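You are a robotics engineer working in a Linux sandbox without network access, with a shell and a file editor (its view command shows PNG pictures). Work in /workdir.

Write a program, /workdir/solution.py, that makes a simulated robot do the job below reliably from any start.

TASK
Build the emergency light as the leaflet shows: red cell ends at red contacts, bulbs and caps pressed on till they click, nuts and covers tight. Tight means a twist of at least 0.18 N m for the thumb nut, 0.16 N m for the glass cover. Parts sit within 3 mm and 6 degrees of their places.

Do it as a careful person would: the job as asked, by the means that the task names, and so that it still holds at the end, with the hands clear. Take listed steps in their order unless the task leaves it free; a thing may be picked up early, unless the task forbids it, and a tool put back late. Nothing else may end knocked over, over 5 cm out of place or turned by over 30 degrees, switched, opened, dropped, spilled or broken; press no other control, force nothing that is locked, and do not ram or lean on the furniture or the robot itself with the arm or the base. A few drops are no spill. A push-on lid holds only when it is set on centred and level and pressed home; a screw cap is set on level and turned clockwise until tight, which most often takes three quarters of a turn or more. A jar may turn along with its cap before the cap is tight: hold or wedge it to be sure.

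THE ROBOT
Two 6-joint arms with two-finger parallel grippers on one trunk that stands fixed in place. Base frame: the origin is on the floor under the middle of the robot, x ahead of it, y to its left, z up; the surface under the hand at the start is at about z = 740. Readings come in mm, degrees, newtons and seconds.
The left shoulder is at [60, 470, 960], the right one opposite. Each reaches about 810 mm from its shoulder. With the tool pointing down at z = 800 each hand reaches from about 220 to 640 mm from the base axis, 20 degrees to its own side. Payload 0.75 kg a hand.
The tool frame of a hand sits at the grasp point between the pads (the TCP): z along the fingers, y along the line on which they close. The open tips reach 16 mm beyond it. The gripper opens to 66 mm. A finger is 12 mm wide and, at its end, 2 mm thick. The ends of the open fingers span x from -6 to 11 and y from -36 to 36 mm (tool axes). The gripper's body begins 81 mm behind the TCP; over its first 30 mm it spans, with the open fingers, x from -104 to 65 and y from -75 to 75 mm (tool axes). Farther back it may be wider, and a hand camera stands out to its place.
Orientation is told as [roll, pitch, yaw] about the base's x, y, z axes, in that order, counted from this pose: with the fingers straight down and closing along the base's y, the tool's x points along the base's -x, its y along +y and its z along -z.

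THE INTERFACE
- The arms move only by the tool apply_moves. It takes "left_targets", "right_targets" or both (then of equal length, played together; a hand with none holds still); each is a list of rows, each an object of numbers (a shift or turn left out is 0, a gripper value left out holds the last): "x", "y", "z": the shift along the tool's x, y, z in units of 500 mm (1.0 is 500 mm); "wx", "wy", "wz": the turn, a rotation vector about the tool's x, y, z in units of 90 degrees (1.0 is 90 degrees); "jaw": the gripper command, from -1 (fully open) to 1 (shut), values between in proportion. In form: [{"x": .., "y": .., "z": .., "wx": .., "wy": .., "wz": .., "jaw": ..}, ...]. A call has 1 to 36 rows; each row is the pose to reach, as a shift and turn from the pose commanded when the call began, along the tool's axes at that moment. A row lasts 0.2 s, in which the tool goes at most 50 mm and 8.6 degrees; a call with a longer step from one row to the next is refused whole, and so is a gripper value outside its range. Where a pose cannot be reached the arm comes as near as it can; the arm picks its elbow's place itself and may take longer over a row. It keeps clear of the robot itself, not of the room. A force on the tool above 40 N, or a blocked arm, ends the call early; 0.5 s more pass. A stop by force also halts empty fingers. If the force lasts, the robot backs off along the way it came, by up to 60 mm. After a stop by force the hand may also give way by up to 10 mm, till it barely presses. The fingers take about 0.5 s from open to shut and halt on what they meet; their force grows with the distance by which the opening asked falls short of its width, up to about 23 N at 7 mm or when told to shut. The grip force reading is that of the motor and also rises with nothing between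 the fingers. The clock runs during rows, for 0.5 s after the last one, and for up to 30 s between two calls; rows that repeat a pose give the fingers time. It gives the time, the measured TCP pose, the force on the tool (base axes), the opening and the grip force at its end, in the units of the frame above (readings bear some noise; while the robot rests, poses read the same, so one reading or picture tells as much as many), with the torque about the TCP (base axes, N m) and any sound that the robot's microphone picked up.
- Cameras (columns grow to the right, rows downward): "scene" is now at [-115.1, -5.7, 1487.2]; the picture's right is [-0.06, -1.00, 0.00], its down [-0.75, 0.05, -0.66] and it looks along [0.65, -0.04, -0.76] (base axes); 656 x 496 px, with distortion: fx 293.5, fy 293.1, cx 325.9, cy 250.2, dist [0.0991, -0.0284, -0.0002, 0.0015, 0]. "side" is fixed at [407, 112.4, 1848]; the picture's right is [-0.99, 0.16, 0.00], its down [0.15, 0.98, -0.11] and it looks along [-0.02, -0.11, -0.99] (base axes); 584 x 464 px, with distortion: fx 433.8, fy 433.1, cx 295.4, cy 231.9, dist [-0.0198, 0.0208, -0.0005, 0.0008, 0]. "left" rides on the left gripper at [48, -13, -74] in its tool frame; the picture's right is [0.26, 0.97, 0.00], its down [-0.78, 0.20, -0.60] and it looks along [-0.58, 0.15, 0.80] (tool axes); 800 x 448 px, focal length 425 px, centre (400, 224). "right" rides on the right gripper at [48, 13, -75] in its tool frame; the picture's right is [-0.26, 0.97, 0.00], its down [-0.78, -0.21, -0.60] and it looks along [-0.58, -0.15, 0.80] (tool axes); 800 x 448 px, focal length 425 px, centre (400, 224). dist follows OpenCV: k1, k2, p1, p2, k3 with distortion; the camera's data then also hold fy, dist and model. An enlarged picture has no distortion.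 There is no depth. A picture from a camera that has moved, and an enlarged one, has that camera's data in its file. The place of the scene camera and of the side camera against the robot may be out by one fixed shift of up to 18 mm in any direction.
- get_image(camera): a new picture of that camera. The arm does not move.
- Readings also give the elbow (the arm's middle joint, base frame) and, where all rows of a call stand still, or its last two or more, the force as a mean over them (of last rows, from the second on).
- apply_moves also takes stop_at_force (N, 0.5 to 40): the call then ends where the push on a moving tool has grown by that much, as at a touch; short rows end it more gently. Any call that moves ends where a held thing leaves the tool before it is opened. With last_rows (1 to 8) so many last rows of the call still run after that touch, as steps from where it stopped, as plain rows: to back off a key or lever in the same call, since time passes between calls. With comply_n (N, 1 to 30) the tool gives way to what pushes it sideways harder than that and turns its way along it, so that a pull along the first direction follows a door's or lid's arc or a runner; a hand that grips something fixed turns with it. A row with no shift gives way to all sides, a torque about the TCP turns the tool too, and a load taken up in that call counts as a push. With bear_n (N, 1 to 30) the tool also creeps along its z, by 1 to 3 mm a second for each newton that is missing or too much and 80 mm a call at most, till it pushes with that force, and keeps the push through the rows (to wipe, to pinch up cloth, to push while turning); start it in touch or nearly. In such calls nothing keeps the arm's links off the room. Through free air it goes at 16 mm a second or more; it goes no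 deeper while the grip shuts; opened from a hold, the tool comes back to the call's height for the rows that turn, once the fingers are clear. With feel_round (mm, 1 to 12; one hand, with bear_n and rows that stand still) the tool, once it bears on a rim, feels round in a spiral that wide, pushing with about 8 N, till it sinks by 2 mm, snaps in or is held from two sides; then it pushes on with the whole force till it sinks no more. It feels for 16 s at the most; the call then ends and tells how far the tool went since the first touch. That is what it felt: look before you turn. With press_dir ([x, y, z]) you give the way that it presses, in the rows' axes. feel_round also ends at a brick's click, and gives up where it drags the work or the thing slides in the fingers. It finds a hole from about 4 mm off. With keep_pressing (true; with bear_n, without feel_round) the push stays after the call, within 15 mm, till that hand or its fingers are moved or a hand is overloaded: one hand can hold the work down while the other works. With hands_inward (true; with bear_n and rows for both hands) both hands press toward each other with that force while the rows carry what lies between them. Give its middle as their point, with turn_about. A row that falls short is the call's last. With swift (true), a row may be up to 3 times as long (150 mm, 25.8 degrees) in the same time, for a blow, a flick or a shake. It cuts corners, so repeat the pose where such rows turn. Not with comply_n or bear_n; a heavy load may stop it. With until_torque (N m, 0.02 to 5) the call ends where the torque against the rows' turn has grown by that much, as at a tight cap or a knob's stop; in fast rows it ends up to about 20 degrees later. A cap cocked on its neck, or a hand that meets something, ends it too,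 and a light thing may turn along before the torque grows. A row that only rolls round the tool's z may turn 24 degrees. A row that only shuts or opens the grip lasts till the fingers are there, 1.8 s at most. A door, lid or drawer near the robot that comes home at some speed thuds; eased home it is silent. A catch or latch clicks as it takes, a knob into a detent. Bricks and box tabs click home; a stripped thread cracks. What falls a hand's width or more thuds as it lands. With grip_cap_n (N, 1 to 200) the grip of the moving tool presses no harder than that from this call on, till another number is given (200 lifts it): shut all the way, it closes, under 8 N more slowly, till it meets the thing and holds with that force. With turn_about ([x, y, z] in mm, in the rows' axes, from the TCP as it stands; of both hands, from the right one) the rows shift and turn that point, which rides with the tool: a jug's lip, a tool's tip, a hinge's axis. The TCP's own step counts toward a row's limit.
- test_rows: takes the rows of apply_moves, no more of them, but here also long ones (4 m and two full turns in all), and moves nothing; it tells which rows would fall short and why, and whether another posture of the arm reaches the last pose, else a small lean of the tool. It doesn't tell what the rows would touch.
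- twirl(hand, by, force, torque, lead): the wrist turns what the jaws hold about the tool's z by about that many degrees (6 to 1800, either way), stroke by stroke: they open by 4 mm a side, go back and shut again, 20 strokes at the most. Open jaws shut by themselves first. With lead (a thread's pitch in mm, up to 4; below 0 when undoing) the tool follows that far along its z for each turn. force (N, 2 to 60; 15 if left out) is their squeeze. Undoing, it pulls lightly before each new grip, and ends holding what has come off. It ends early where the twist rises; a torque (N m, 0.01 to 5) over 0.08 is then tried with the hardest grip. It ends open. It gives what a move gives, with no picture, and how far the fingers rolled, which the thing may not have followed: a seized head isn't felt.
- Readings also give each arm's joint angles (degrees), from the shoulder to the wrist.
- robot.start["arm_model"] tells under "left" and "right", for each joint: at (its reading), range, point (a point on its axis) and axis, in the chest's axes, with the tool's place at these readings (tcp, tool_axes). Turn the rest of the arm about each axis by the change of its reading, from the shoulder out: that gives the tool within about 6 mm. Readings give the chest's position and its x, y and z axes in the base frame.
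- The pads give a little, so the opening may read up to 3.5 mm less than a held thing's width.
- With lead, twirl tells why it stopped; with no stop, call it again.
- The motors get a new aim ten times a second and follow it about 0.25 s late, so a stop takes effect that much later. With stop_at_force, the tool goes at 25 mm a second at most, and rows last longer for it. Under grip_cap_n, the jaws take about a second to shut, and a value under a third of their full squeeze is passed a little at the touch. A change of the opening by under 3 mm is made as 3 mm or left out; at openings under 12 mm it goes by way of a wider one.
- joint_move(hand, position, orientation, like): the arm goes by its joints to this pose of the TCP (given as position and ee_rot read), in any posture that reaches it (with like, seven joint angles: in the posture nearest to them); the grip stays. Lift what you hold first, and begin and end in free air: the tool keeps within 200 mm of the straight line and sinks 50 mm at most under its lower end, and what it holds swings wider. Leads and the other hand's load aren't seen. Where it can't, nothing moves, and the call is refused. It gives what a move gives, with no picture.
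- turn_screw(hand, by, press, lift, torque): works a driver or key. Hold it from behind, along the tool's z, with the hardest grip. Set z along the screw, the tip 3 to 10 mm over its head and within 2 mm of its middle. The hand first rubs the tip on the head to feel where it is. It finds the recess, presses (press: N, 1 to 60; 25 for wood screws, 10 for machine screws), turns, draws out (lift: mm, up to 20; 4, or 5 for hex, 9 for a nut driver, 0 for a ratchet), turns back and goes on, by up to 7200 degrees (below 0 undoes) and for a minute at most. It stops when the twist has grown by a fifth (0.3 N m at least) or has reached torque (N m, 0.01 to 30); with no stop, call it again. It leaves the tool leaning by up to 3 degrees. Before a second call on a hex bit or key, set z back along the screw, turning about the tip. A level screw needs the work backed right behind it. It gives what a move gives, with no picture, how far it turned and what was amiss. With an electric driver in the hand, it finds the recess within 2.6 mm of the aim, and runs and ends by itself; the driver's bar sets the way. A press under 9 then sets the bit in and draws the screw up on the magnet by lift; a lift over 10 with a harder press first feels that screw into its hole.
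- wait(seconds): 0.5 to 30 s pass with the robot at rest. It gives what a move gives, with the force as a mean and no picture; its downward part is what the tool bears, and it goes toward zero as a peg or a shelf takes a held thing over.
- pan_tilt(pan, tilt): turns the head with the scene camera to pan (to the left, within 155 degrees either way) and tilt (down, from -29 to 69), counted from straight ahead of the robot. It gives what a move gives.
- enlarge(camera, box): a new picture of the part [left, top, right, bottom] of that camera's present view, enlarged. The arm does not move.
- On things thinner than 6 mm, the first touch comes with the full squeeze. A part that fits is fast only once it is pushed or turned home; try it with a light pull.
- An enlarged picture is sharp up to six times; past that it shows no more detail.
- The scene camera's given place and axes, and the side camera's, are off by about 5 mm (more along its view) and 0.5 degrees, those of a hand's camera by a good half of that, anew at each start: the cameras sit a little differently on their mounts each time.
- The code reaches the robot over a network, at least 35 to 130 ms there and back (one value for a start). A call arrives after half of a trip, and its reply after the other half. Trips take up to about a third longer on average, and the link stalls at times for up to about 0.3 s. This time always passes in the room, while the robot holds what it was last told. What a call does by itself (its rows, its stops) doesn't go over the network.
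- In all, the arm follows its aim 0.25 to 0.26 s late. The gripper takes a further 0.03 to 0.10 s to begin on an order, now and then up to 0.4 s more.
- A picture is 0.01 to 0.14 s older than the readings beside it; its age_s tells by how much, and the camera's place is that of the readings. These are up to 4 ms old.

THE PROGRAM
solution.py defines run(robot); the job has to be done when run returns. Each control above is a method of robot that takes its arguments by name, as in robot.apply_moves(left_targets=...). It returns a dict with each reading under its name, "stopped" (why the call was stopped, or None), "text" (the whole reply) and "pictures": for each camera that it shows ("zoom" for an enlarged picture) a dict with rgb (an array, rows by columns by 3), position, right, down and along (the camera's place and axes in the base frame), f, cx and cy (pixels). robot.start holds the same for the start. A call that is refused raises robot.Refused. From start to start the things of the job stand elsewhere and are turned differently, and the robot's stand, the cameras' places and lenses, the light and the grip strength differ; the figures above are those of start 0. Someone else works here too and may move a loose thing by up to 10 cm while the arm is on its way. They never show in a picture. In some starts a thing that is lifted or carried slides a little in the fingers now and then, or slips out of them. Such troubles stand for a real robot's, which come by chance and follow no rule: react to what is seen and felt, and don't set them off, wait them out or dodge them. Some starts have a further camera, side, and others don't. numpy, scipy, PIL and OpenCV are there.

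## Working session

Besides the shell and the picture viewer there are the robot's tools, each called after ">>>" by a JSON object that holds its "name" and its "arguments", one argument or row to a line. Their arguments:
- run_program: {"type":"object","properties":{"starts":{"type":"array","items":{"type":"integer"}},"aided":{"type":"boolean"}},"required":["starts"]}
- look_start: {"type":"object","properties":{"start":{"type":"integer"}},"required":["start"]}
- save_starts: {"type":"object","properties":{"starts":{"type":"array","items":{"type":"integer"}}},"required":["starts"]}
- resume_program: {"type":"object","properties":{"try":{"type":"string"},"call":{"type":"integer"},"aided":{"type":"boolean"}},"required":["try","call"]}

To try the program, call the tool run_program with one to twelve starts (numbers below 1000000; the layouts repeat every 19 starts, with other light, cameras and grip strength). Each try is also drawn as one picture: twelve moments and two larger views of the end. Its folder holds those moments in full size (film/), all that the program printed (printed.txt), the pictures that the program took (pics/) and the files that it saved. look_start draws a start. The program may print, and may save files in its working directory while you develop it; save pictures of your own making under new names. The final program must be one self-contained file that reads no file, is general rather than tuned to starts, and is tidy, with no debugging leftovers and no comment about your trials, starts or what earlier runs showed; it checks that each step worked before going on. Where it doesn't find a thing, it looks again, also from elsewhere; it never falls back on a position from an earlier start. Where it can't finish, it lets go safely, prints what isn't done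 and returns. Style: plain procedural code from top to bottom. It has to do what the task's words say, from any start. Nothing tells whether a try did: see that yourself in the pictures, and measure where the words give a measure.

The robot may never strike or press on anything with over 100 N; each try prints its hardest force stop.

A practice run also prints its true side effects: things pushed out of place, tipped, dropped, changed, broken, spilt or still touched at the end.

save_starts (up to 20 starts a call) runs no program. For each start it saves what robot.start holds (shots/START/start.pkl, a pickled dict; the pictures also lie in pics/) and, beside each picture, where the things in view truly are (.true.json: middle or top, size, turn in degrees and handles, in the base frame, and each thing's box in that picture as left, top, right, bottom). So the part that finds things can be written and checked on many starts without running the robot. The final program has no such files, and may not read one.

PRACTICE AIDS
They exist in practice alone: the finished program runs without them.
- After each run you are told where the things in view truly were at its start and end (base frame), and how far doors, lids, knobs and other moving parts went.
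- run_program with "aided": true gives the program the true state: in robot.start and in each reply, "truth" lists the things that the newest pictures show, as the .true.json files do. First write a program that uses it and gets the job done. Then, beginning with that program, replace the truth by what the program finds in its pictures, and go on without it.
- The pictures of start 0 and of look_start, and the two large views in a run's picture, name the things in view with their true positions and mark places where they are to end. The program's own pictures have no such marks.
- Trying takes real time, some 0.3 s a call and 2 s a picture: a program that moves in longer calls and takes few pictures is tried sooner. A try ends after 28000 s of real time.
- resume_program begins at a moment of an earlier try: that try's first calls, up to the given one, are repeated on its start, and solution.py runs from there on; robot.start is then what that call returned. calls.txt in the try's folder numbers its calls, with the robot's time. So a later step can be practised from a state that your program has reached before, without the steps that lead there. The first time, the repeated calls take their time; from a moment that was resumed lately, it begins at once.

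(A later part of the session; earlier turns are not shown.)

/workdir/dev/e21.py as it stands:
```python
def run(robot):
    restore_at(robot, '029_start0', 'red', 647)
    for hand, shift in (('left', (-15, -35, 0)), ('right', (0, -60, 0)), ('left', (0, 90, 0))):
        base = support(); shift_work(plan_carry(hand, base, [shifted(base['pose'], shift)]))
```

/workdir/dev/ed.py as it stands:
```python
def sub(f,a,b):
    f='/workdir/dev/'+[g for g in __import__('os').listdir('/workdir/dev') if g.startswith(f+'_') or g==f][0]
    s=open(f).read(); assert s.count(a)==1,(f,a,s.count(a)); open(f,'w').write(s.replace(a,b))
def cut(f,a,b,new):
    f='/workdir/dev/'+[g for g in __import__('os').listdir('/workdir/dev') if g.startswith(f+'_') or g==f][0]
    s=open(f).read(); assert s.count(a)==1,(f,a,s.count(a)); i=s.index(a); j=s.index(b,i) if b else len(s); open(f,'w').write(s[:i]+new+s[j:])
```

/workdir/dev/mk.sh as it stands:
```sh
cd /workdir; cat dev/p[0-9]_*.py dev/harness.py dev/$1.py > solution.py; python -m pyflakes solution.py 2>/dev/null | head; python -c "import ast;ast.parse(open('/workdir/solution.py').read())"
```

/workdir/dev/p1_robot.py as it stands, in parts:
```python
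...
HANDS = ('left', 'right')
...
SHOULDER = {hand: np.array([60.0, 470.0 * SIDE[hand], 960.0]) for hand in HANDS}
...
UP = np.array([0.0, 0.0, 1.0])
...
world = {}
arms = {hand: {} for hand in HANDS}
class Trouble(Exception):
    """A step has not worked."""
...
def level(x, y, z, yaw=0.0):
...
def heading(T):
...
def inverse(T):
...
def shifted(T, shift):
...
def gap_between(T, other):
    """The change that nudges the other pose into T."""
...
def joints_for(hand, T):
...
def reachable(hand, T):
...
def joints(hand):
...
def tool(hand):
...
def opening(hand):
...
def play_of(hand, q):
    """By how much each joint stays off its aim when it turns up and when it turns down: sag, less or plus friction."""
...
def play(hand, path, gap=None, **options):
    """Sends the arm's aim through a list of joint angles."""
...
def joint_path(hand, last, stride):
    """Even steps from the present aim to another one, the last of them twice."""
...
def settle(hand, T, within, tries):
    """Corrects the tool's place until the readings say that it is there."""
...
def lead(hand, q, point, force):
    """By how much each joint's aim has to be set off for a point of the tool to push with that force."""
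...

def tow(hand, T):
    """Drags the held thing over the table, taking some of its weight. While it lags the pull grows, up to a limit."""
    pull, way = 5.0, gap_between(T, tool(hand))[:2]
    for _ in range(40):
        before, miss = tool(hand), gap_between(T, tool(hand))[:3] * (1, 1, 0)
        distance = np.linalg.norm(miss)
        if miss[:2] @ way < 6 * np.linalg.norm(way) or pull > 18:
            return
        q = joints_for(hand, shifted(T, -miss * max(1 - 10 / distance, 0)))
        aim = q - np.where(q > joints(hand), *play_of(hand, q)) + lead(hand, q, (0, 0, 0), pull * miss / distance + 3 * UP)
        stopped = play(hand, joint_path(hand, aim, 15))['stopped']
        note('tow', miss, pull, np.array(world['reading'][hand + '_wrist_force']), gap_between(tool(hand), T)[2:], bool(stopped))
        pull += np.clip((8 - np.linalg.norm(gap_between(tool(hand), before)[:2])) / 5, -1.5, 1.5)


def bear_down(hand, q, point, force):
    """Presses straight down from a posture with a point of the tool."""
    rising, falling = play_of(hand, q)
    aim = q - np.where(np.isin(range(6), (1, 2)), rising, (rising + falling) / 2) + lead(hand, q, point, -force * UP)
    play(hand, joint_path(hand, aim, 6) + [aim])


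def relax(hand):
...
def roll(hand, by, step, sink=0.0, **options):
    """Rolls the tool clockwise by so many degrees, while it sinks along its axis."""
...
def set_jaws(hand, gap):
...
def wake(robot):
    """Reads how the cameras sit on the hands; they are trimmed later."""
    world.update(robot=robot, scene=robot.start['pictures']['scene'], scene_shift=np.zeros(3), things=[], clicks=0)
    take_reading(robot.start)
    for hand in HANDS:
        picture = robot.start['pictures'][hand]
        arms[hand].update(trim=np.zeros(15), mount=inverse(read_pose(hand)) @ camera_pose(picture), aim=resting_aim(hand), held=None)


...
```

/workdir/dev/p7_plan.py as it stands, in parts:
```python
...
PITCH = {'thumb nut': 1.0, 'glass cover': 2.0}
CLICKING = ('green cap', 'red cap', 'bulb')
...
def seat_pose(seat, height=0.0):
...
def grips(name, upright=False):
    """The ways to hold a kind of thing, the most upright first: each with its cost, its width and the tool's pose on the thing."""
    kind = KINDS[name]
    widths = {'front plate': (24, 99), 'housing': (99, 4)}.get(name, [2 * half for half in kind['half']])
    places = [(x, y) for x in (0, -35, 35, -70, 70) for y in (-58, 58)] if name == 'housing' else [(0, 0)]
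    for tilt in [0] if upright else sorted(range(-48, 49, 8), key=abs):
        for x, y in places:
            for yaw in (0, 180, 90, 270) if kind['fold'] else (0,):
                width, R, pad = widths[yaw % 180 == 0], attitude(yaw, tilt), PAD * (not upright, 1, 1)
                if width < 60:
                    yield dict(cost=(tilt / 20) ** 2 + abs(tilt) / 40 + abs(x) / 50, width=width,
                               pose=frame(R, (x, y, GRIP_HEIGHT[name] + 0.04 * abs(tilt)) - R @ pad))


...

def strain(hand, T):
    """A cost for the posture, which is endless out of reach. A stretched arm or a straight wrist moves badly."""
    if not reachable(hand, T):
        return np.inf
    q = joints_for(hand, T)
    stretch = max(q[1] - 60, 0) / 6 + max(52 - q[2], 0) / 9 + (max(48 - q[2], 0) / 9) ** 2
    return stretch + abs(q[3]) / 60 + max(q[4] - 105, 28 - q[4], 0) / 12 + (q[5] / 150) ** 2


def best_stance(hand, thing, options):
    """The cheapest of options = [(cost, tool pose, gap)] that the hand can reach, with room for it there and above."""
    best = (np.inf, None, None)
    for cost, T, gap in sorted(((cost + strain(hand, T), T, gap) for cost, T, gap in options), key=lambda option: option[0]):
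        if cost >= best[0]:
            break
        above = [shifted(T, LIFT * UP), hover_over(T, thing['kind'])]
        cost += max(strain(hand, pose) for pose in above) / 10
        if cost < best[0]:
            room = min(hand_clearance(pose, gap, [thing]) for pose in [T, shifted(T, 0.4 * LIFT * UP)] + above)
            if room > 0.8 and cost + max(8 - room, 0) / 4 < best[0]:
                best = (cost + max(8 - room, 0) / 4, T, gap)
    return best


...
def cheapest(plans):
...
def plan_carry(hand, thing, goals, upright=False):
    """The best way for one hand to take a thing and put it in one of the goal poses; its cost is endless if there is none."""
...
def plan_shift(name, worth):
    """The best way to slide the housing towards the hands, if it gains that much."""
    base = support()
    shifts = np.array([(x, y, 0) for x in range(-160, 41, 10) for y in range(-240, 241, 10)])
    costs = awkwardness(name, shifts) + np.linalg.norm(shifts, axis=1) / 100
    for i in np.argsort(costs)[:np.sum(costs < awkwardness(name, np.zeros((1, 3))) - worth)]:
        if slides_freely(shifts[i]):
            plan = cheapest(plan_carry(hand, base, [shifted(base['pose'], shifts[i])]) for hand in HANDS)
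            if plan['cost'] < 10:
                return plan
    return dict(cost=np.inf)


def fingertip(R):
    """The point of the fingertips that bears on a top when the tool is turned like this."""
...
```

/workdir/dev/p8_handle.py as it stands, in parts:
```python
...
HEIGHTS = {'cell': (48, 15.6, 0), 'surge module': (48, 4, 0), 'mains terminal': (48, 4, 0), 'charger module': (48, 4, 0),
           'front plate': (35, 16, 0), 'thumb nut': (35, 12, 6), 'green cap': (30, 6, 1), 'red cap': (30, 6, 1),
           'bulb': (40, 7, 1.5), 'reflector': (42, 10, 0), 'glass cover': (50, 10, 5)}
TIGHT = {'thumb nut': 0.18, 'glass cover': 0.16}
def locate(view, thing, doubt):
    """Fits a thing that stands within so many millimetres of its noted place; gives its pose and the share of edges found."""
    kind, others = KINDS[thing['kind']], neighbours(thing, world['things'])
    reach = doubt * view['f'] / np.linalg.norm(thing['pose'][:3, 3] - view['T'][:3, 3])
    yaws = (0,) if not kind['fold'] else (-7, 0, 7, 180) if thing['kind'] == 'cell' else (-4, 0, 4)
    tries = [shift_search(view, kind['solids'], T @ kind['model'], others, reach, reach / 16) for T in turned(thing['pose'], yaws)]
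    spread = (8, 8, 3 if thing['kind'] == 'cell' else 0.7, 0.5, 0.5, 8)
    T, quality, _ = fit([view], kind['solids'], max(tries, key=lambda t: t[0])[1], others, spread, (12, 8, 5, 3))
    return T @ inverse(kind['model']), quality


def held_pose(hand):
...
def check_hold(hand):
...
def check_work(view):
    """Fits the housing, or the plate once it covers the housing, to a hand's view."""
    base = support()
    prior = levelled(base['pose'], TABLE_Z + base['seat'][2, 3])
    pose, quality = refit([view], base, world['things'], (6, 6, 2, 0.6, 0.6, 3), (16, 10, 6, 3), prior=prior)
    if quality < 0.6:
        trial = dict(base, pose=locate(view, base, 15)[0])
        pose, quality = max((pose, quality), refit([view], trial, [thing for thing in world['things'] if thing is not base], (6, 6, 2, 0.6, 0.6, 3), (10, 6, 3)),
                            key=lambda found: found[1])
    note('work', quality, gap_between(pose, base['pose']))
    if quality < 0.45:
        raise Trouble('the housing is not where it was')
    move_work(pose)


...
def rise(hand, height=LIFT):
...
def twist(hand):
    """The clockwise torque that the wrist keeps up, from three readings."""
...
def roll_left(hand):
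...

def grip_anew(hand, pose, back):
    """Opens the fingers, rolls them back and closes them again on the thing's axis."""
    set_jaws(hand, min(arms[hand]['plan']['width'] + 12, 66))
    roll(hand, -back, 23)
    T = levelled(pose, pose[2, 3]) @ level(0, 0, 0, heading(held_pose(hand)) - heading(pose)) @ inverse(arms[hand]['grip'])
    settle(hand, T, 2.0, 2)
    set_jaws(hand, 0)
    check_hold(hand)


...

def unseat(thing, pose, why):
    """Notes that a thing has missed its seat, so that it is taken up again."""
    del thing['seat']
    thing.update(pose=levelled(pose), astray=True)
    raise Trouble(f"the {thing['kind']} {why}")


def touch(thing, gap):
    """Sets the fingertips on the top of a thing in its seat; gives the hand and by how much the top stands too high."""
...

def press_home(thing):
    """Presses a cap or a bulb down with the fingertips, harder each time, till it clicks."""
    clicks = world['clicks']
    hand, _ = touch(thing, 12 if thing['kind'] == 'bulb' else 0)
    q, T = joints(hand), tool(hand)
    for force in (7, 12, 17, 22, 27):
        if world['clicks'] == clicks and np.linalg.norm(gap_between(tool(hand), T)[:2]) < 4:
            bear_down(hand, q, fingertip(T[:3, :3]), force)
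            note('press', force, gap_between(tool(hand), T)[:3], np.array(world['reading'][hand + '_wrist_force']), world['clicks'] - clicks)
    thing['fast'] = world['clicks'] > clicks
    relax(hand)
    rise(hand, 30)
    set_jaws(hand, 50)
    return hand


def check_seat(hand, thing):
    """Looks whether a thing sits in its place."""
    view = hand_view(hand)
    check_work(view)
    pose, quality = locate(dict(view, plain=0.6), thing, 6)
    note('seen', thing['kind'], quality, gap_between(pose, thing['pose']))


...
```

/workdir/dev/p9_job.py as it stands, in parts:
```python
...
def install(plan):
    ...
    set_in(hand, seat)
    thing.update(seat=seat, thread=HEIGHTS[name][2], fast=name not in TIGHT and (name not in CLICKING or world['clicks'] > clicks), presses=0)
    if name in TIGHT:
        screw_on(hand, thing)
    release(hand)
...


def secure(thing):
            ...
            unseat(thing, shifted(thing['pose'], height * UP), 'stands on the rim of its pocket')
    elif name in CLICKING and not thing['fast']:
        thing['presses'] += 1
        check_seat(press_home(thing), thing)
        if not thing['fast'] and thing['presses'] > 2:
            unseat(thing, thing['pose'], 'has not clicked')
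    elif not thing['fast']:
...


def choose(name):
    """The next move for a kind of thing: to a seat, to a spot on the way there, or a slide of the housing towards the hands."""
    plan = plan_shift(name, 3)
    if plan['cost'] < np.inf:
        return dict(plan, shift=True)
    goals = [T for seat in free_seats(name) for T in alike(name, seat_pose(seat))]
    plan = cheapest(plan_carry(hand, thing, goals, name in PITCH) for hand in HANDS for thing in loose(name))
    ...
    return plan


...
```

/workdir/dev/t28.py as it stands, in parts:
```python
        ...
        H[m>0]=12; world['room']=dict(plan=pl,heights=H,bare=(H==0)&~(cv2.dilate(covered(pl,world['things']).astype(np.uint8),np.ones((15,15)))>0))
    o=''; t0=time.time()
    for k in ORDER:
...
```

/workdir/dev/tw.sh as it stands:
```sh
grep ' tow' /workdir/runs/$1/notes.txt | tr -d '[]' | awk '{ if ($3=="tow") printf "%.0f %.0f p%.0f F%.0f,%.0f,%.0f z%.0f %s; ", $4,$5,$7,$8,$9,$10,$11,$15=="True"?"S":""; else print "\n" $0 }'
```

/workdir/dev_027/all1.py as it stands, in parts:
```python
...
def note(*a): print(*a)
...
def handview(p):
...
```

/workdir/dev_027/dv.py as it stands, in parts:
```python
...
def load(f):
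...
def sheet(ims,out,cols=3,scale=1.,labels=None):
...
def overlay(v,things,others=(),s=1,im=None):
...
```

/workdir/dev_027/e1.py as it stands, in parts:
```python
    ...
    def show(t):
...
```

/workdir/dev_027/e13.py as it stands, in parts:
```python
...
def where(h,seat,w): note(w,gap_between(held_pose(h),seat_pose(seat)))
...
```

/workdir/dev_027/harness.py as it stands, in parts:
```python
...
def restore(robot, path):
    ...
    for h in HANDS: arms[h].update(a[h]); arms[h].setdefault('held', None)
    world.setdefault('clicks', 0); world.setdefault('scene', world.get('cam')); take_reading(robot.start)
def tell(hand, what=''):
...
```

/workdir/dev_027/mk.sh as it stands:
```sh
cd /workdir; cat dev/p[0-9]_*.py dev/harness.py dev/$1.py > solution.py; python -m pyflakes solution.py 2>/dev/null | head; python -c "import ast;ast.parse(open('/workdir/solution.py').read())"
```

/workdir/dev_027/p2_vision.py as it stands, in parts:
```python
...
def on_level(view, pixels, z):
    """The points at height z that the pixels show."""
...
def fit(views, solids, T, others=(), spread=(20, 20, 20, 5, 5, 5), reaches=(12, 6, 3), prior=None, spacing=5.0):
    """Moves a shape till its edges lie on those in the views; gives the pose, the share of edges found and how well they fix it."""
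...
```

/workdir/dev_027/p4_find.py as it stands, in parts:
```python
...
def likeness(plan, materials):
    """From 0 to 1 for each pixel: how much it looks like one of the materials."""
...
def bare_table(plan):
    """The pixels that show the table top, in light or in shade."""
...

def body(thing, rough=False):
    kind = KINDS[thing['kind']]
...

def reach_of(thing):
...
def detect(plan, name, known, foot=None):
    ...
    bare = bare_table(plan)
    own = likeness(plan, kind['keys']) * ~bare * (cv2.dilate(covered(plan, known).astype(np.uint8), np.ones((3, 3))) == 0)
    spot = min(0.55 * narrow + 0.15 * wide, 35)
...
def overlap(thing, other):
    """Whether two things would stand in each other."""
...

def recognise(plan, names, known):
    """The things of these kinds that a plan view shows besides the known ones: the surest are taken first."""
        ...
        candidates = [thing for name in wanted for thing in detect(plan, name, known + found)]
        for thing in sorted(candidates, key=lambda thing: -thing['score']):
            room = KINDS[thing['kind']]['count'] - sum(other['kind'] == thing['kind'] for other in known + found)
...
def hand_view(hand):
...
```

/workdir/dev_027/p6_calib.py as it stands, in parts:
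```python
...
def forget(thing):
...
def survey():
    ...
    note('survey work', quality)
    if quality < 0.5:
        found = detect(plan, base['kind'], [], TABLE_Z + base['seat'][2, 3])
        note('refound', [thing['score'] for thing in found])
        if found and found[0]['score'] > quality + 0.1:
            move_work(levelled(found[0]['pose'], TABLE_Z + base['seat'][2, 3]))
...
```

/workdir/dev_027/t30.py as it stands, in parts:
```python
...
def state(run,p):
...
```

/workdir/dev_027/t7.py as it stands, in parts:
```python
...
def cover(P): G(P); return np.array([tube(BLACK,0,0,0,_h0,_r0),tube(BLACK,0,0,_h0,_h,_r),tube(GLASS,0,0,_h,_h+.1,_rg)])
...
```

```bash
cd /workdir && sh dev/tw.sh 032_start0; grep ' work ' runs/032_start0/notes.txt
```

```text
-15 -36 p5 F-18,35,4 z-0 ; -15 -35 p6 F-2,1,1 z-0 S; -16 -35 p8 F-4,18,-6 z0 ; 2 -10 p6 F-14,25,-9 z0 ; 
656 t1079 towed -2.3 -6.5 0.3 -0.6 -0.8 -0.7
-0 -60 p5 F-2,-5,-1 z0 S; 2 -52 p5 F-13,-25,1 z0 S; 4 -46 p5 F-0,-2,0 z0 S; 4 -39 p5 F-3,-8,0 z1 S; 6 -29 p5 F10,31,-17 z1 ; 7 -23 p5 F8,31,-16 z1 ; 6 -16 p6 F9,32,-16 z1 ; 4 -8 p6 F6,30,-15 z1 ; 
678 t1115 towed -2.9 2.0 1.4 -0.7 0.4 -0.5
-0 89 p5 F-14,25,2 z0 S; 3 82 p5 F-8,17,0 z0 S; 3 77 p6 F13,-32,-13 z1 ; 5 68 p5 F-13,23,2 z1 S; 6 60 p5 F12,-31,-16 z1 ; 6 55 p6 F11,-32,-16 z1 ; 7 49 p6 F10,-30,-15 z2 ; 7 42 p7 F11,-29,-16 z2 ; 7 34 p7 F9,-30,-14 z2 ; 6 28 p7 F8,-29,-14 z2 ; 6 22 p7 F4,-19,-20 z2 ; 5 16 p8 F6,-28,-13 z2 ; 2 9 p8 F6,-28,-12 z2 ; 
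704 t1154 towed -0.4 -1.5 2.9 0.1 0.2 0.2
649 t1069 work 0.88 [0.4 0.1 0.1 0.0 0.0 0.1]
660 t1083 work 0.86 [0.1 -0.6 -0.1 0.3 -0.0 0.1]
665 t1098 work 0.87 [0.1 0.3 0.2 -0.4 -0.1 0.1]
682 t1119 work 0.87 [0.1 -1.1 -0.6 -0.2 0.1 0.2]
687 t1134 work 0.87 [0.4 0.6 0.6 0.5 -0.2 0.1]
708 t1158 work 0.89 [-0.3 0.1 0.3 0.2 0.0 0.3]
```

```bash
cd /workdir && python - <<'E'
exec(open('/workdir/dev/ed.py').read())
cut('p1',"def tow(","def bear_down",'''def tow(hand, T):
    """Drags the held thing over the table without bearing on it. While it lags the pull grows, up to a limit."""
    pull, lift, way = 4.0, 0.0, gap_between(T, tool(hand))[:2]
    for _ in range(45):
        before, miss = tool(hand), gap_between(T, tool(hand))[:3] * (1, 1, 0)
        distance = np.linalg.norm(miss)
        if miss[:2] @ way < 6 * np.linalg.norm(way) or pull > 18:
            return
        q = joints_for(hand, shifted(T, -miss * max(1 - 8 / distance, 0)))
        aim = q - np.where(q > joints(hand), *play_of(hand, q)) + lead(hand, q, (0, 0, 0), pull * miss / distance + lift * UP)
        reply = play(hand, joint_path(hand, aim, 8))
        note('tow', miss, pull, np.array(world['reading'][hand + '_wrist_force']), gap_between(tool(hand), T)[2:], bool(reply['stopped']))
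        pull += np.clip((6 - np.linalg.norm(gap_between(tool(hand), before)[:2])) / 5, -1.5, 1.5)
        lift += 0 if reply['stopped'] else 0.4 * (reply[hand + '_wrist_force'][2] + 4)


''')
E
sed -i "s/for hand, shift in .*/for hand, shift in (('left', (10, -35, 0)), ('right', (0, -70, 0)), ('left', (0, 90, 0))):/" dev/e21.py && sh dev/mk.sh e21
```

```text
(no output)
```

>>> {"name": "resume_program", "arguments": {
  "try": "029_start0",
  "call": 647
}}

```text
start 0: the program ran to its end; ended at 1204 s after 78 calls; force stops 14, the hardest at 40 N; side effects: none; picture: runs/033_start0/film.png
truly, at the start (base frame, mm): emergency light housing middle [493.0, -6.0, 770.0], turned -102.0 degrees; battery cell middle [331.0, 426.0, 749.0], turned 174.0 degrees; battery cell middle [500.0, 296.0, 754.0], turned 0.0 degrees; battery cell middle [500.0, 254.0, 754.0], turned 0.0 degrees; battery cell middle [341.0, 189.0, 749.0], turned -2.0 degrees; charger module middle [246.0, 323.0, 754.0], turned -158.0 degrees; mains terminal middle [286.0, 251.0, 749.0], turned -81.0 degrees; surge module middle [566.0, 391.0, 752.0], turned 28.0 degrees; front plate middle [280.0, -9.0, 765.0], turned -88.0 degrees; spot reflector middle [345.0, -327.0, 757.0], turned -176.0 degrees; spot reflector middle [535.0, -324.0, 757.0], turned 98.0 degrees; thumb nut middle [269.0, 176.0, 752.0], turned 88.0 degrees; spot bulb middle [363.0, -193.0, 753.0], turned -20.0 degrees; glass cover middle [487.0, -219.0, 760.0], turned -73.0 degrees; thumb nut middle [325.0, 338.0, 752.0], turned 99.0 degrees; spot bulb middle [269.0, -227.0, 753.0], turned -85.0 degrees
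truly, at the end (base frame, mm): emergency light housing middle [399.0, 54.0, 770.0], turned -103.0 degrees; front plate middle [398.0, 56.0, 797.0], turned -103.0 degrees; spot reflector middle [345.0, -327.0, 757.0], turned -176.0 degrees; spot reflector middle [535.0, -324.0, 757.0], turned 98.0 degrees; thumb nut middle [370.0, -72.0, 800.0], turned 85.0 degrees; spot bulb middle [363.0, -193.0, 753.0], turned -20.0 degrees; glass cover middle [487.0, -219.0, 760.0], turned -73.0 degrees; thumb nut middle [427.0, 181.0, 800.0], turned 25.0 degrees; spot bulb middle [269.0, -227.0, 753.0], turned -85.0 degrees; glass cover middle [618.0, -298.0, 760.0], turned -175.0 degrees; button cap middle [338.0, -255.0, 748.0], turned -44.0 degrees; pilot cap middle [413.0, 52.0, 812.0], turned 82.0 degrees; lid rest middle [267.0, -4.0, 746.0], turned -95.0 degrees; cell cradle middle [498.0, 275.0, 745.0], turned -87.0 degrees; leaflet middle [768.0, 95.0, 873.0], turned -87.0 degrees
```

```bash
cd /workdir && sh dev/tw.sh 033_start0
```

```text
10 -36 p4 F3,-5,4 z-0 S; 9 -35 p5 F-13,25,1 z-0 ; 7 -29 p5 F-11,23,-7 z0 ; 4 -19 p4 F-17,28,1 z0 ; 2 -14 p4 F-12,23,-6 z0 ; 0 -7 p4 F-13,27,-4 z0 ; 
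658 t1082 towed 0.8 1.8 0.6 -0.3 0.0 0.0
-0 -70 p4 F-11,-24,-1 z0 S; 1 -66 p4 F-2,-4,-1 z0 S; 2 -65 p5 F1,0,-0 z0 S; 3 -64 p6 F-9,-17,2 z0 S; 4 -62 p7 F1,2,0 z0 S; 4 -60 p8 F-7,-14,0 z0 S; 5 -58 p8 F-7,-17,-0 z1 S; 5 -47 p8 F1,1,1 z1 S; 6 -42 p8 F9,34,-13 z1 ; 7 -30 p7 F6,30,-12 z1 ; 6 -21 p6 F3,20,-9 z1 ; 7 -14 p6 F9,33,-7 z1 ; 8 -10 p6 F6,32,-5 z1 ; 7 -8 p7 F4,33,-7 z1 ; 
684 t1129 towed -7.1 6.1 2.4 0.3 0.4 0.3
0 90 p4 F-2,3,-2 z-0 S; 3 84 p4 F-8,14,-2 z0 S; 4 81 p5 F-0,2,-0 z0 S; 7 76 p4 F1,1,-3 z0 S; 9 68 p4 F-6,11,-4 z1 S; 11 63 p4 F12,-30,-15 z1 ; 13 58 p4 F14,-32,-10 z1 ; 14 52 p4 F15,-31,-9 z1 ; 15 47 p5 F13,-32,-7 z1 ; 17 43 p5 F12,-32,-6 z1 ; 18 40 p5 F9,-30,-5 z1 ; 18 36 p6 F11,-33,-4 z1 ; 19 34 p7 F9,-33,-3 z1 ; 19 30 p7 F7,-32,-5 z1 ; 19 27 p8 F6,-30,-4 z1 ; 19 24 p8 F4,-30,-5 z1 ; 18 20 p9 F4,-30,-2 z1 ; 18 17 p9 F2,-30,-3 z1 ; 18 16 p10 F-0,1,-1 z1 S; 16 13 p11 F0,1,-1 z1 S; 15 11 p11 F-0,1,-0 z1 S; 14 11 p13 F-0,0,1 z1 S; 14 11 p14 F0,2,-0 z1 S; 14 11 p15 F1,-1,-1 z1 S; 14 11 p16 F0,0,-2 z1 S; 14 11 p17 F1,-0,0 z1 S; 
721 t1200 towed -14.7 -10.8 1.2 -0.3 1.0 -0.3
```

```bash
cd /workdir && python - <<'E'
exec(open('/workdir/dev/ed.py').read())
cut('p1',"def tow(","def bear_down",'''def tow(hand, T):
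    """Drags the held thing over the table, taking some of its weight. While it lags the pull grows, up to a limit."""
    pull, way = 5.0, gap_between(T, tool(hand))[:2]
    for _ in range(45):
        before, miss = tool(hand), gap_between(T, tool(hand))[:3] * (1, 1, 0)
        distance = np.linalg.norm(miss)
        if miss[:2] @ way < 6 * np.linalg.norm(way) or pull > 13:
            return
        q = joints_for(hand, shifted(T, -miss * max(1 - 10 / distance, 0)))
        aim = q - np.where(q > joints(hand), *play_of(hand, q)) + lead(hand, q, (0, 0, 0), pull * miss / distance + 3 * UP)
        stopped = play(hand, joint_path(hand, aim, 15))['stopped']
        note('tow', miss, pull, np.array(world['reading'][hand + '_wrist_force']), gap_between(tool(hand), T)[2:], bool(stopped))
        pull += np.clip((8 - np.linalg.norm(gap_between(tool(hand), before)[:2])) / 5, -1.5, 1.5)


''')
cut('p7',"def strain(","    return stretch",'''def strain(hand, T, heavy=False):
    """A cost for the posture, which is endless out of reach. A stretched arm or a straight wrist moves badly, the more so under load."""
    if not reachable(hand, T):
        return np.inf
    q = joints_for(hand, T)
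    straight = max((70 if heavy else 52) - q[2], 0) / 9
    stretch = max(q[1] - 60, 0) / 6 + straight + max(straight - 0.5, 0) ** 2
''')
sub('p7',"((cost + strain(hand, T), T, gap) for cost, T, gap in options)","((cost + strain(hand, T, reach_of(thing) > 100), T, gap) for cost, T, gap in options)")
sub('p7',"abs(x) / 50","abs(x) / 100")
sub('p7',"""            plan = cheapest(plan_carry(hand, base, [shifted(base['pose'], shifts[i])]) for hand in HANDS)
            if plan['cost'] < 10:""","""            pulling = [hand for hand in HANDS if (SHOULDER[hand] - base['pose'][:3, 3]) @ shifts[i] > 0]
            plan = cheapest(plan_carry(hand, base, [shifted(base['pose'], shifts[i])]) for hand in pulling)
            if plan['cost'] < 14:""")
sub('p7',"for y in range(-240, 241, 10)])","for y in range(-240, 241, 10) if np.hypot(x, y) > 35])")
# table mask
sub('p4',"""def body(thing, rough=False):""",'''def table_top(plan):
    """The pixels within the table's edges, as far as they show."""
    bare = cv2.morphologyEx(bare_table(plan).astype(np.uint8), cv2.MORPH_OPEN, np.ones((21, 21)), borderValue=0)
    return cv2.fillConvexPoly(np.zeros_like(bare), cv2.convexHull(cv2.findNonZero(bare)), 1) > 0 if bare.any() else bare > 0


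def body(thing, rough=False):''')
sub('p4',"own = likeness(plan, kind['keys']) * ~bare *","own = likeness(plan, kind['keys']) * (table_top(plan) & ~bare) *")
# clicks, screwing
cut('p8',"def grip_anew(","def unseat(",'''def grip_anew(hand, thing, back, look=False):
    """Opens the fingers, rolls them back and closes them again on the axis of a nut or cover."""
    set_jaws(hand, min(arms[hand]['plan']['width'] + 12, 66))
    roll(hand, -back, 23)
    if look:
        check_work(hand_view(hand))
    pose = seat_pose(thing['seat'], thing['thread'])
    settle(hand, level(*pose[:3, 3], heading(held_pose(hand))) @ inverse(arms[hand]['grip']), 2.0, 2)
    set_jaws(hand, 0)
    check_hold(hand)


def tighten(hand, wanted):
    """Turns on by small steps till the wrist keeps up that torque; gives the most that it was.

    The fingers may slip over a facet of the grip before they find their best hold on the next one.
    """
    twists = [0.0]
    while twists[-1] < wanted and len(twists) < 13 and roll_left(hand) > 0 and opening(hand) > arms[hand]['plan']['width'] - 2.5:
        roll(hand, 5 if twists[-1] < 0.15 else 3, 5)
        twists.append(twist(hand))
    note('twists', np.array(twists) * 100, opening(hand))
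    return max(twists)


def spin(hand, thing):
    """One quick stroke down the thread. It ends where the twist grows: at the thread's end, or at a jam, which is undone."""
    by, before, pitch = roll_left(hand), joints(hand)[5], PITCH[thing['kind']]
    stiff = roll(hand, by, 18, pitch * by / 360, until_torque=0.1)['stopped'] or world['reading'][hand + '_torque'][2] > 0.13
    thing['thread'] = max(thing['thread'] - pitch * abs(joints(hand)[5] - before) / 360, 0)
    note('stroke', joints(hand)[5], thing['thread'], gap_between(held_pose(hand), seat_pose(thing['seat']))[:5], world['reading'][hand + '_torque'][2], bool(stiff))
    check_hold(hand)
    thing['snug'] = bool(stiff) and thing['thread'] < 1.8
    if stiff:
        relax(hand)
    if stiff and not thing['snug']:
        back = min(320 - roll_left(hand), 180)
        roll(hand, -back, 18)
        thing['thread'] += pitch * back / 360


def screw_on(hand, thing):
    """Turns the held nut or cover down its thread stroke by stroke, till the wrist's torque shows that it is tight."""
    name = thing['kind']
    relax(hand)
    for stroke in range(int(1.2 * HEIGHTS[name][2] / PITCH[name]) + 8):
        if thing['snug']:
            grip_anew(hand, thing, max(130 - roll_left(hand), 10), look=True)
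            most = tighten(hand, TIGHT[name] + 0.1)
            thing.update(fast=most > TIGHT[name] + 0.06, snug=most > 0.13)
            if thing['fast']:
                return
        else:
            if stroke:
                grip_anew(hand, thing, 320 - roll_left(hand))
            spin(hand, thing)
    if not thing['snug']:
        del thing['seat']
    raise Trouble(f'the {name} does not get tight')


''')
cut('p8',"def press_home(","def check_seat",'''def clicked(thing):
    return world['clicks'] > thing['clicks']


def press_home(thing):
    """Presses a cap or a bulb down with the fingertips, harder each time, till it clicks."""
    hand, _ = touch(thing, 12 if thing['kind'] == 'bulb' else 0)
    q, T = joints(hand), tool(hand)
    for force in (7, 12, 17, 22, 27):
        if not clicked(thing) and np.linalg.norm(gap_between(tool(hand), T)[:2]) < 4:
            bear_down(hand, q, fingertip(T[:3, :3]), force)
            note('press', force, gap_between(tool(hand), T)[:3], np.array(world['reading'][hand + '_wrist_force']), clicked(thing))
    relax(hand)
    rise(hand, 30)
    set_jaws(hand, 50)
    return hand


''')
sub('p9',"""    thing.update(seat=seat, thread=HEIGHTS[name][2], fast=name not in TIGHT and (name not in CLICKING or world['clicks'] > clicks), presses=0)
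""","""    thing.update(seat=seat, thread=HEIGHTS[name][2], snug=False, fast=name not in TIGHT and name not in CLICKING, clicks=clicks, presses=0)
""")
sub('p9',"""    elif name in CLICKING and not thing['fast']:
        thing['presses'] += 1
        check_seat(press_home(thing), thing)
        if not thing['fast'] and thing['presses'] > 2:
""","""    elif name in CLICKING:
        if not clicked(thing):
            thing['presses'] += 1
            check_seat(press_home(thing), thing)
        thing['fast'] = clicked(thing)
        if not thing['fast'] and thing['presses'] > 2:
""")
sub('p9',"""    plan = plan_shift(name, 3)
    if plan['cost'] < np.inf:
        return dict(plan, shift=True)
""","""    plan = plan_shift(name, 3.5) if world['slides'].count(name) < 2 else dict(cost=np.inf)
    if plan['cost'] < np.inf:
        world['slides'].append(name)
        return dict(plan, shift=True)
""")
sub('p1',"things=[], clicks=0)","things=[], clicks=0, slides=[])")
sub('harness.py',"world.setdefault('clicks', 0);","world.setdefault('clicks', 0); world.setdefault('slides', []);")
sub('t28.py',"    o=''; t0","    world['slides']=[]; o=''; t0")
E
cat > dev/t34.py <<'E'
exec(open('/workdir/dev/t30.py').read().split("if __name__")[0])
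ims=[];lab=[]
for a in sys.argv[1:]:
    run,n=a.split(':'); p=load(f'/workdir/runs/{run}/p{int(n):04d}.pkl'); state(run,p); v=handview(p); name=p['tag']
    c=on_level(v,np.array([400,200.]),760); th=min([t for t in world['things'] if t['kind']==name],key=lambda t:np.linalg.norm(t['pose'][:3,3]-c))
    r=[locate(dict(v,plain=pl),th,18) for pl in (0,.6)]; print(a,[(round(q,2),gap_between(P,th['pose']).round(1)) for P,q in r])
    ims.append(overlay(v,[body(dict(th,pose=r[0][0]))],[],s=1)); lab.append(a)
sheet(ims,'/workdir/v.png',2,1.,lab)
E
python dev/t34.py 029_start0:1112 029_start0:1119
```

```text
029_start0:1112 [(0.44, array([ 3.2, -0.5,  0.4, -0. ,  0. ,  4.8])), (0.76, array([ 3.3, -0.3,  0.6,  0.1, -0. ,  3. ]))]
029_start0:1119 [(0.56, array([ 3.1, -0.6,  0.5, -0. ,  0. ,  4.1])), (0.82, array([ 3.1, -0.3,  0.6,  0.1, -0.1, -1.7]))]
```

View /workdir/v.png

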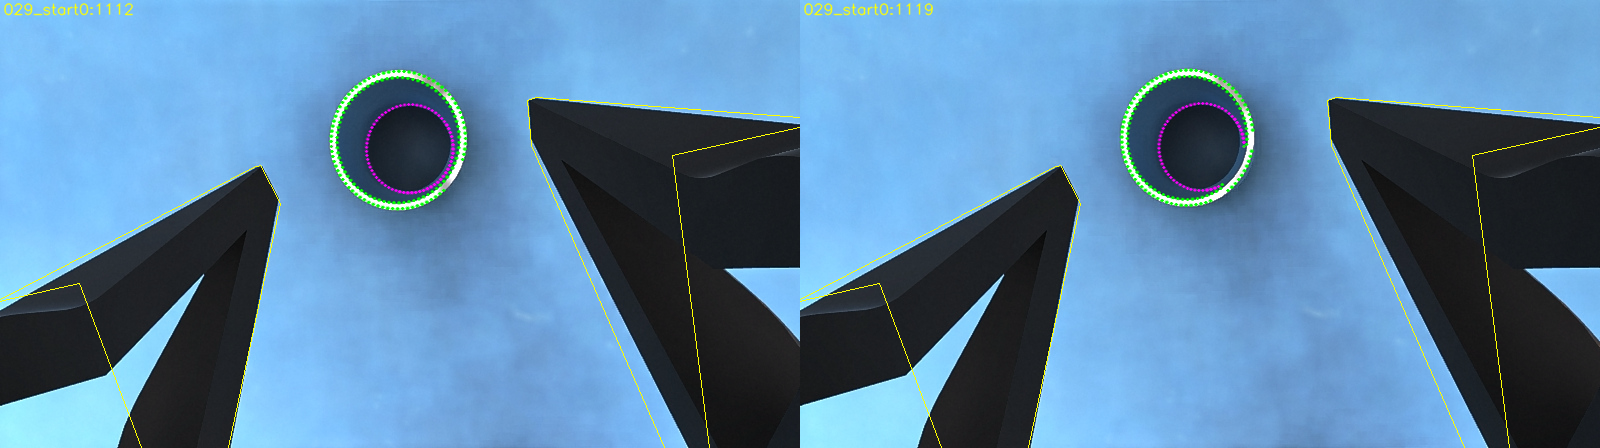

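```bash
cd /workdir && python - <<'E'
exec(open('/workdir/dev/ed.py').read())
sub('p8',"T, quality, _ = fit([view], kind['solids'], max(tries","T, quality, _ = fit([dict(view, plain=0.6)], kind['solids'], max(tries")
sub('p8',"locate(dict(view, plain=0.6), thing, 6)","locate(view, thing, 6)")
sub('p8',"""        if quality < 0.45:
            forget(thing)
""","""        if quality < 0.5:
            forget(thing)
            world['misses'].append(thing)
""")
sub('p1',"slides=[])","slides=[], misses=[])")
sub('harness.py',"world.setdefault('slides', []);","world.setdefault('slides', []); world.setdefault('misses', []);")
sub('p4',"def recognise(plan",'''def standing(thing):
    """A candidate's score, less a share for each time that a hand has looked for it there in vain."""
    return thing['score'] - 0.2 * sum(miss['kind'] == thing['kind'] and overlap(miss, thing) for miss in world['misses'])


def recognise(plan''')
sub('p4',"for thing in sorted(candidates, key=lambda thing: -thing['score']):","for thing in sorted(candidates, key=standing, reverse=True):")
E
sh dev/mk.sh full
```

```text
(no output)
```

>>> {"name": "run_program", "arguments": {
  "starts": [25,28,39,22,27,30]
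}}

```text
start 25: the program ran to its end; ended at 1388 s after 934 calls; force stops 0; side effects: none; picture: runs/034_start25/film.png
truly, at the start (base frame, mm): emergency light housing middle [516.0, 120.0, 770.0], turned -89.0 degrees; battery cell middle [560.0, 437.0, 754.0], turned -9.0 degrees; battery cell middle [741.0, 378.0, 749.0], turned -79.0 degrees; battery cell middle [547.0, 354.0, 754.0], turned -9.0 degrees; battery cell middle [631.0, 295.0, 749.0], turned 100.0 degrees; charger module middle [423.0, 375.0, 754.0], turned 21.0 degrees; mains terminal middle [301.0, 533.0, 749.0], turned -155.0 degrees; surge module middle [552.0, 573.0, 752.0], turned -119.0 degrees; front plate middle [334.0, 134.0, 765.0], turned -86.0 degrees; spot reflector middle [545.0, -233.0, 757.0], turned 93.0 degrees; spot reflector middle [438.0, -292.0, 757.0], turned 148.0 degrees; thumb nut middle [479.0, 325.0, 752.0], turned -108.0 degrees; spot bulb middle [350.0, -53.0, 753.0], turned 176.0 degrees; glass cover middle [599.0, -128.0, 760.0], turned -175.0 degrees; thumb nut middle [365.0, 387.0, 752.0], turned -111.0 degrees; spot bulb middle [466.0, -135.0, 753.0], turned 14.0 degrees
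truly, at the end (base frame, mm): emergency light housing middle [460.0, 199.0, 770.0], turned -94.0 degrees; battery cell middle [466.0, 284.0, 761.0], turned -4.0 degrees; battery cell middle [459.0, 185.0, 761.0], turned 176.0 degrees; battery cell middle [462.0, 218.0, 761.0], turned -4.0 degrees; battery cell middle [464.0, 251.0, 761.0], turned 176.0 degrees; charger module middle [457.0, 152.0, 766.0], turned 86.0 degrees; mains terminal middle [428.0, 117.0, 761.0], turned -94.0 degrees; surge module middle [482.0, 113.0, 764.0], turned -94.0 degrees; front plate middle [459.0, 200.0, 797.0], turned -94.0 degrees; spot reflector middle [464.0, 261.0, 805.0], turned 151.0 degrees; spot reflector middle [455.0, 137.0, 805.0], turned -150.0 degrees; thumb nut middle [469.0, 328.0, 800.0], turned -118.0 degrees; spot bulb middle [455.0, 138.0, 801.0], turned -144.0 degrees; glass cover middle [455.0, 138.0, 808.0], turned -100.0 degrees; thumb nut middle [451.0, 69.0, 800.0], turned 49.0 degrees; spot bulb middle [463.0, 262.0, 801.0], turned 70.0 degrees
Trying again: the fingers do not get round the cell.
Trying again: the green cap is not where it was.
Trying again: the reflector is not where it was.
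Trying again: the reflector is not where it was.
Trying again: the reflector is not where it was.
Trying again: the glass cover is not where it was.
Trying again: the glass cover is not where it was.
The emergency light is built.

start 28: the program ran to its end; ended at 1303 s after 799 calls; force stops 6, the hardest at 40 N; side effects: none; picture: runs/034_start28/film.png
truly, at the start (base frame, mm): emergency light housing middle [514.0, 32.0, 770.0], turned -92.0 degrees; battery cell middle [641.0, 353.0, 749.0], turned 125.0 degrees; battery cell middle [527.0, 395.0, 754.0], turned -14.0 degrees; battery cell middle [517.0, 354.0, 754.0], turned -14.0 degrees; battery cell middle [610.0, 209.0, 749.0], turned -14.0 degrees; charger module middle [409.0, 339.0, 754.0], turned 36.0 degrees; mains terminal middle [613.0, 265.0, 749.0], turned -89.0 degrees; surge module middle [492.0, 220.0, 752.0], turned 156.0 degrees; front plate middle [340.0, 30.0, 765.0], turned -99.0 degrees; spot reflector middle [533.0, -351.0, 757.0], turned 9.0 degrees; spot reflector middle [717.0, -234.0, 757.0], turned -14.0 degrees; thumb nut middle [381.0, 234.0, 752.0], turned -75.0 degrees; spot bulb middle [569.0, -174.0, 753.0], turned 99.0 degrees; glass cover middle [648.0, -115.0, 760.0], turned -107.0 degrees; thumb nut middle [289.0, 276.0, 752.0], turned -70.0 degrees; spot bulb middle [450.0, -231.0, 753.0], turned -1.0 degrees
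truly, at the end (base frame, mm): emergency light housing middle [496.0, -179.0, 770.0], turned -82.0 degrees; battery cell middle [489.0, -126.0, 761.0], turned -172.0 degrees; battery cell middle [484.0, -94.0, 761.0], turned 8.0 degrees; battery cell middle [498.0, -192.0, 761.0], turned -172.0 degrees; battery cell middle [493.0, -159.0, 761.0], turned 8.0 degrees; charger module middle [503.0, -224.0, 766.0], turned 98.0 degrees; mains terminal middle [482.0, -265.0, 761.0], turned 98.0 degrees; surge module middle [536.0, -257.0, 764.0], turned 98.0 degrees; front plate middle [496.0, -179.0, 797.0], turned -82.0 degrees; spot reflector middle [487.0, -118.0, 805.0], turned 93.0 degrees; spot reflector middle [504.0, -240.0, 805.0], turned 99.0 degrees; thumb nut middle [515.0, -308.0, 800.0], turned 80.0 degrees; spot bulb middle [487.0, -118.0, 801.0], turned 91.0 degrees; glass cover middle [504.0, -241.0, 808.0], turned -29.0 degrees; thumb nut middle [477.0, -51.0, 800.0], turned -94.0 degrees; spot bulb middle [504.0, -241.0, 801.0], turned 7.0 degrees
The emergency light is built.

start 39: the program ran to its end; ended at 1326 s after 863 calls; force stops 0; side effects: none; picture: runs/034_start39/film.png
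truly, at the start (base frame, mm): emergency light housing middle [478.0, 46.0, 770.0], turned -89.0 degrees; battery cell middle [683.0, 334.0, 749.0], turned -18.0 degrees; battery cell middle [564.0, 333.0, 749.0], turned -71.0 degrees; battery cell middle [483.0, 309.0, 754.0], turned 3.0 degrees; battery cell middle [607.0, 246.0, 749.0], turned -139.0 degrees; charger module middle [409.0, 254.0, 754.0], turned -24.0 degrees; mains terminal middle [330.0, 414.0, 749.0], turned -162.0 degrees; surge module middle [344.0, 474.0, 752.0], turned -78.0 degrees; front plate middle [285.0, 72.0, 765.0], turned -97.0 degrees; spot reflector middle [277.0, -319.0, 757.0], turned 168.0 degrees; spot reflector middle [494.0, -348.0, 757.0], turned -72.0 degrees; thumb nut middle [320.0, 268.0, 752.0], turned -153.0 degrees; spot bulb middle [386.0, -156.0, 753.0], turned -83.0 degrees; glass cover middle [496.0, -169.0, 760.0], turned -69.0 degrees; thumb nut middle [238.0, 348.0, 752.0], turned -166.0 degrees; spot bulb middle [422.0, -253.0, 753.0], turned -129.0 degrees
truly, at the end (base frame, mm): emergency light housing middle [414.0, 112.0, 770.0], turned -92.0 degrees; battery cell middle [417.0, 164.0, 761.0], turned 178.0 degrees; battery cell middle [416.0, 132.0, 761.0], turned -2.0 degrees; battery cell middle [414.0, 98.0, 761.0], turned 178.0 degrees; charger module middle [412.0, 65.0, 766.0], turned 88.0 degrees; mains terminal middle [385.0, 30.0, 761.0], turned 88.0 degrees; surge module middle [439.0, 28.0, 764.0], turned 88.0 degrees; front plate middle [415.0, 111.0, 797.0], turned -92.0 degrees; spot reflector middle [418.0, 172.0, 805.0], turned -144.0 degrees; spot reflector middle [412.0, 49.0, 805.0], turned -31.0 degrees; thumb nut middle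 [419.0, 242.0, 800.0], turned 42.0 degrees; spot bulb middle [413.0, 49.0, 801.0], turned -40.0 degrees; glass cover middle [413.0, 49.0, 808.0], turned 58.0 degrees; thumb nut middle [409.0, -18.0, 800.0], turned -129.0 degrees; spot bulb middle [417.0, 173.0, 801.0], turned -101.0 degrees; glass cover middle [417.0, 173.0, 808.0], turned -115.0 degrees
Trying again: the housing is not where it was.
The emergency light is built.

start 22: the program ran to its end; ended at 1274 s after 776 calls; force stops 0; side effects: none; picture: runs/034_start22/film.png
truly, at the start (base frame, mm): emergency light housing middle [425.0, -50.0, 770.0], turned -90.0 degrees; battery cell middle [367.0, 320.0, 749.0], turned -97.0 degrees; battery cell middle [218.0, 149.0, 749.0], turned 12.0 degrees; battery cell middle [465.0, 244.0, 754.0], turned 2.0 degrees; battery cell middle [467.0, 202.0, 754.0], turned 2.0 degrees; charger module middle [541.0, -23.0, 754.0], turned 92.0 degrees; mains terminal middle [523.0, 19.0, 749.0], turned -78.0 degrees; surge module middle [538.0, 221.0, 752.0], turned 27.0 degrees; front plate middle [273.0, -37.0, 765.0], turned -95.0 degrees; spot reflector middle [556.0, -118.0, 757.0], turned -171.0 degrees; spot reflector middle [318.0, -410.0, 757.0], turned 74.0 degrees; thumb nut middle [321.0, 152.0, 752.0], turned 75.0 degrees; spot bulb middle [369.0, -235.0, 753.0], turned -12.0 degrees; glass cover middle [529.0, -292.0, 760.0], turned -25.0 degrees; thumb nut middle [260.0, 206.0, 752.0], turned 104.0 degrees; spot bulb middle [444.0, -269.0, 753.0], turned -88.0 degrees
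truly, at the end (base frame, mm): emergency light housing middle [378.0, -39.0, 770.0], turned -92.0 degrees; battery cell middle [380.0, 14.0, 761.0], turned 178.0 degrees; battery cell middle [378.0, -52.0, 761.0], turned 178.0 degrees; battery cell middle [379.0, -19.0, 761.0], turned -2.0 degrees; battery cell middle [381.0, 46.0, 761.0], turned -2.0 degrees; charger module middle [377.0, -85.0, 766.0], turned 88.0 degrees; mains terminal middle [350.0, -121.0, 761.0], turned -92.0 degrees; surge module middle [404.0, -123.0, 764.0], turned 88.0 degrees; front plate middle [379.0, -39.0, 797.0], turned -92.0 degrees; spot reflector middle [381.0, 23.0, 805.0], turned -157.0 degrees; spot reflector middle [377.0, -101.0, 805.0], turned 118.0 degrees; thumb nut middle [382.0, 90.0, 800.0], turned -63.0 degrees; spot bulb middle [381.0, 23.0, 801.0], turned 1.0 degrees; glass cover middle [381.0, 23.0, 808.0], turned -164.0 degrees; thumb nut middle [374.0, -169.0, 800.0], turned 55.0 degrees; spot bulb middle [376.0, -101.0, 801.0], turned -61.0 degrees
Trying again: something has slipped out of the left hand.
Trying again: the fingers do not get round the green cap.
The emergency light is built.

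start 27: the program ran to its end; ended at 1197 s after 727 calls; force stops 0; side effects: none; picture: runs/034_start27/film.png
truly, at the start (base frame, mm): emergency light housing middle [464.0, -24.0, 770.0], turned -94.0 degrees; battery cell middle [510.0, 416.0, 749.0], turned -20.0 degrees; battery cell middle [580.0, 340.0, 749.0], turned -28.0 degrees; battery cell middle [637.0, 233.0, 749.0], turned 108.0 degrees; battery cell middle [428.0, 224.0, 754.0], turned 1.0 degrees; charger module middle [311.0, 425.0, 754.0], turned -29.0 degrees; mains terminal middle [519.0, 177.0, 749.0], turned 86.0 degrees; surge module middle [358.0, 221.0, 752.0], turned 65.0 degrees; front plate middle [265.0, 0.0, 765.0], turned -90.0 degrees; spot reflector middle [544.0, -260.0, 757.0], turned 77.0 degrees; spot reflector middle [372.0, -226.0, 757.0], turned -20.0 degrees; thumb nut middle [370.0, 154.0, 752.0], turned -72.0 degrees; spot bulb middle [298.0, -232.0, 753.0], turned -111.0 degrees; glass cover middle [458.0, -226.0, 760.0], turned -129.0 degrees; thumb nut middle [307.0, 242.0, 752.0], turned -130.0 degrees; spot bulb middle [332.0, -359.0, 753.0], turned -9.0 degrees
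truly, at the end (base frame, mm): emergency light housing middle [418.0, 38.0, 770.0], turned -110.0 degrees; battery cell middle [425.0, 56.0, 761.0], turned -21.0 degrees; battery cell middle [448.0, 118.0, 761.0], turned -20.0 degrees; battery cell middle [413.0, 25.0, 761.0], turned 159.0 degrees; battery cell middle [435.0, 88.0, 761.0], turned 160.0 degrees; charger module middle [402.0, -6.0, 766.0], turned 70.0 degrees; mains terminal middle [364.0, -31.0, 761.0], turned 70.0 degrees; surge module middle [415.0, -50.0, 764.0], turned -110.0 degrees; front plate middle [419.0, 37.0, 797.0], turned -110.0 degrees; spot reflector middle [440.0, 95.0, 805.0], turned 69.0 degrees; spot reflector middle [398.0, -20.0, 805.0], turned -13.0 degrees; thumb nut middle [373.0, -84.0, 800.0], turned -154.0 degrees; spot bulb middle [398.0, -21.0, 801.0], turned -102.0 degrees; glass cover middle [398.0, -21.0, 808.0], turned 63.0 degrees; thumb nut middle [463.0, 160.0, 800.0], turned 61.0 degrees; spot bulb middle [440.0, 95.0, 801.0], turned -145.0 degrees
Trying again: something has slipped out of the left hand.
The emergency light is built.

start 30: the program ran to its end; ended at 1408 s after 879 calls; force stops 0; side effects: none; picture: runs/034_start30/film.png
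truly, at the start (base frame, mm): emergency light housing middle [464.0, -49.0, 770.0], turned -90.0 degrees; battery cell middle [508.0, 414.0, 749.0], turned -96.0 degrees; battery cell middle [663.0, 239.0, 749.0], turned -125.0 degrees; battery cell middle [503.0, 197.0, 754.0], turned -10.0 degrees; battery cell middle [496.0, 156.0, 754.0], turned -10.0 degrees; charger module middle [610.0, 128.0, 754.0], turned -9.0 degrees; mains terminal middle [375.0, 163.0, 749.0], turned -147.0 degrees; surge module middle [405.0, 338.0, 752.0], turned -163.0 degrees; front plate middle [288.0, -35.0, 765.0], turned -83.0 degrees; spot reflector middle [616.0, -9.0, 757.0], turned -104.0 degrees; spot reflector middle [607.0, -380.0, 757.0], turned -85.0 degrees; thumb nut middle [320.0, 159.0, 752.0], turned 45.0 degrees; spot bulb middle [427.0, -228.0, 753.0], turned -154.0 degrees; glass cover middle [528.0, -319.0, 760.0], turned -11.0 degrees; thumb nut middle [266.0, 264.0, 752.0], turned -52.0 degrees; spot bulb middle [430.0, -318.0, 753.0], turned 68.0 degrees
truly, at the end (base frame, mm): emergency light housing middle [442.0, -143.0, 770.0], turned -92.0 degrees; battery cell middle [444.0, -90.0, 761.0], turned 178.0 degrees; battery cell middle [442.0, -156.0, 768.0], turned 178.0 degrees; battery cell middle [445.0, -57.0, 761.0], turned -2.0 degrees; battery cell middle [444.0, -123.0, 761.0], turned -2.0 degrees; charger module middle [441.0, -188.0, 766.0], turned 88.0 degrees; mains terminal middle [413.0, -225.0, 761.0], turned 88.0 degrees; surge module middle [467.0, -226.0, 764.0], turned 88.0 degrees; front plate middle [441.0, -143.0, 797.0], turned -92.0 degrees; spot reflector middle [440.0, -204.0, 805.0], turned 0.0 degrees; spot reflector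 middle [442.0, -81.0, 805.0], turned -57.0 degrees; thumb nut middle [447.0, -13.0, 800.0], turned 26.0 degrees; spot bulb middle [443.0, -81.0, 801.0], turned -155.0 degrees; glass cover middle [443.0, -81.0, 808.0], turned 68.0 degrees; thumb nut middle [438.0, -273.0, 800.0], turned -82.0 degrees; spot bulb middle [439.0, -205.0, 801.0], turned 96.0 degrees
Trying again: the mains terminal is not where it was.
Trying again: the reflector is not where it was.
The emergency light is built.
```

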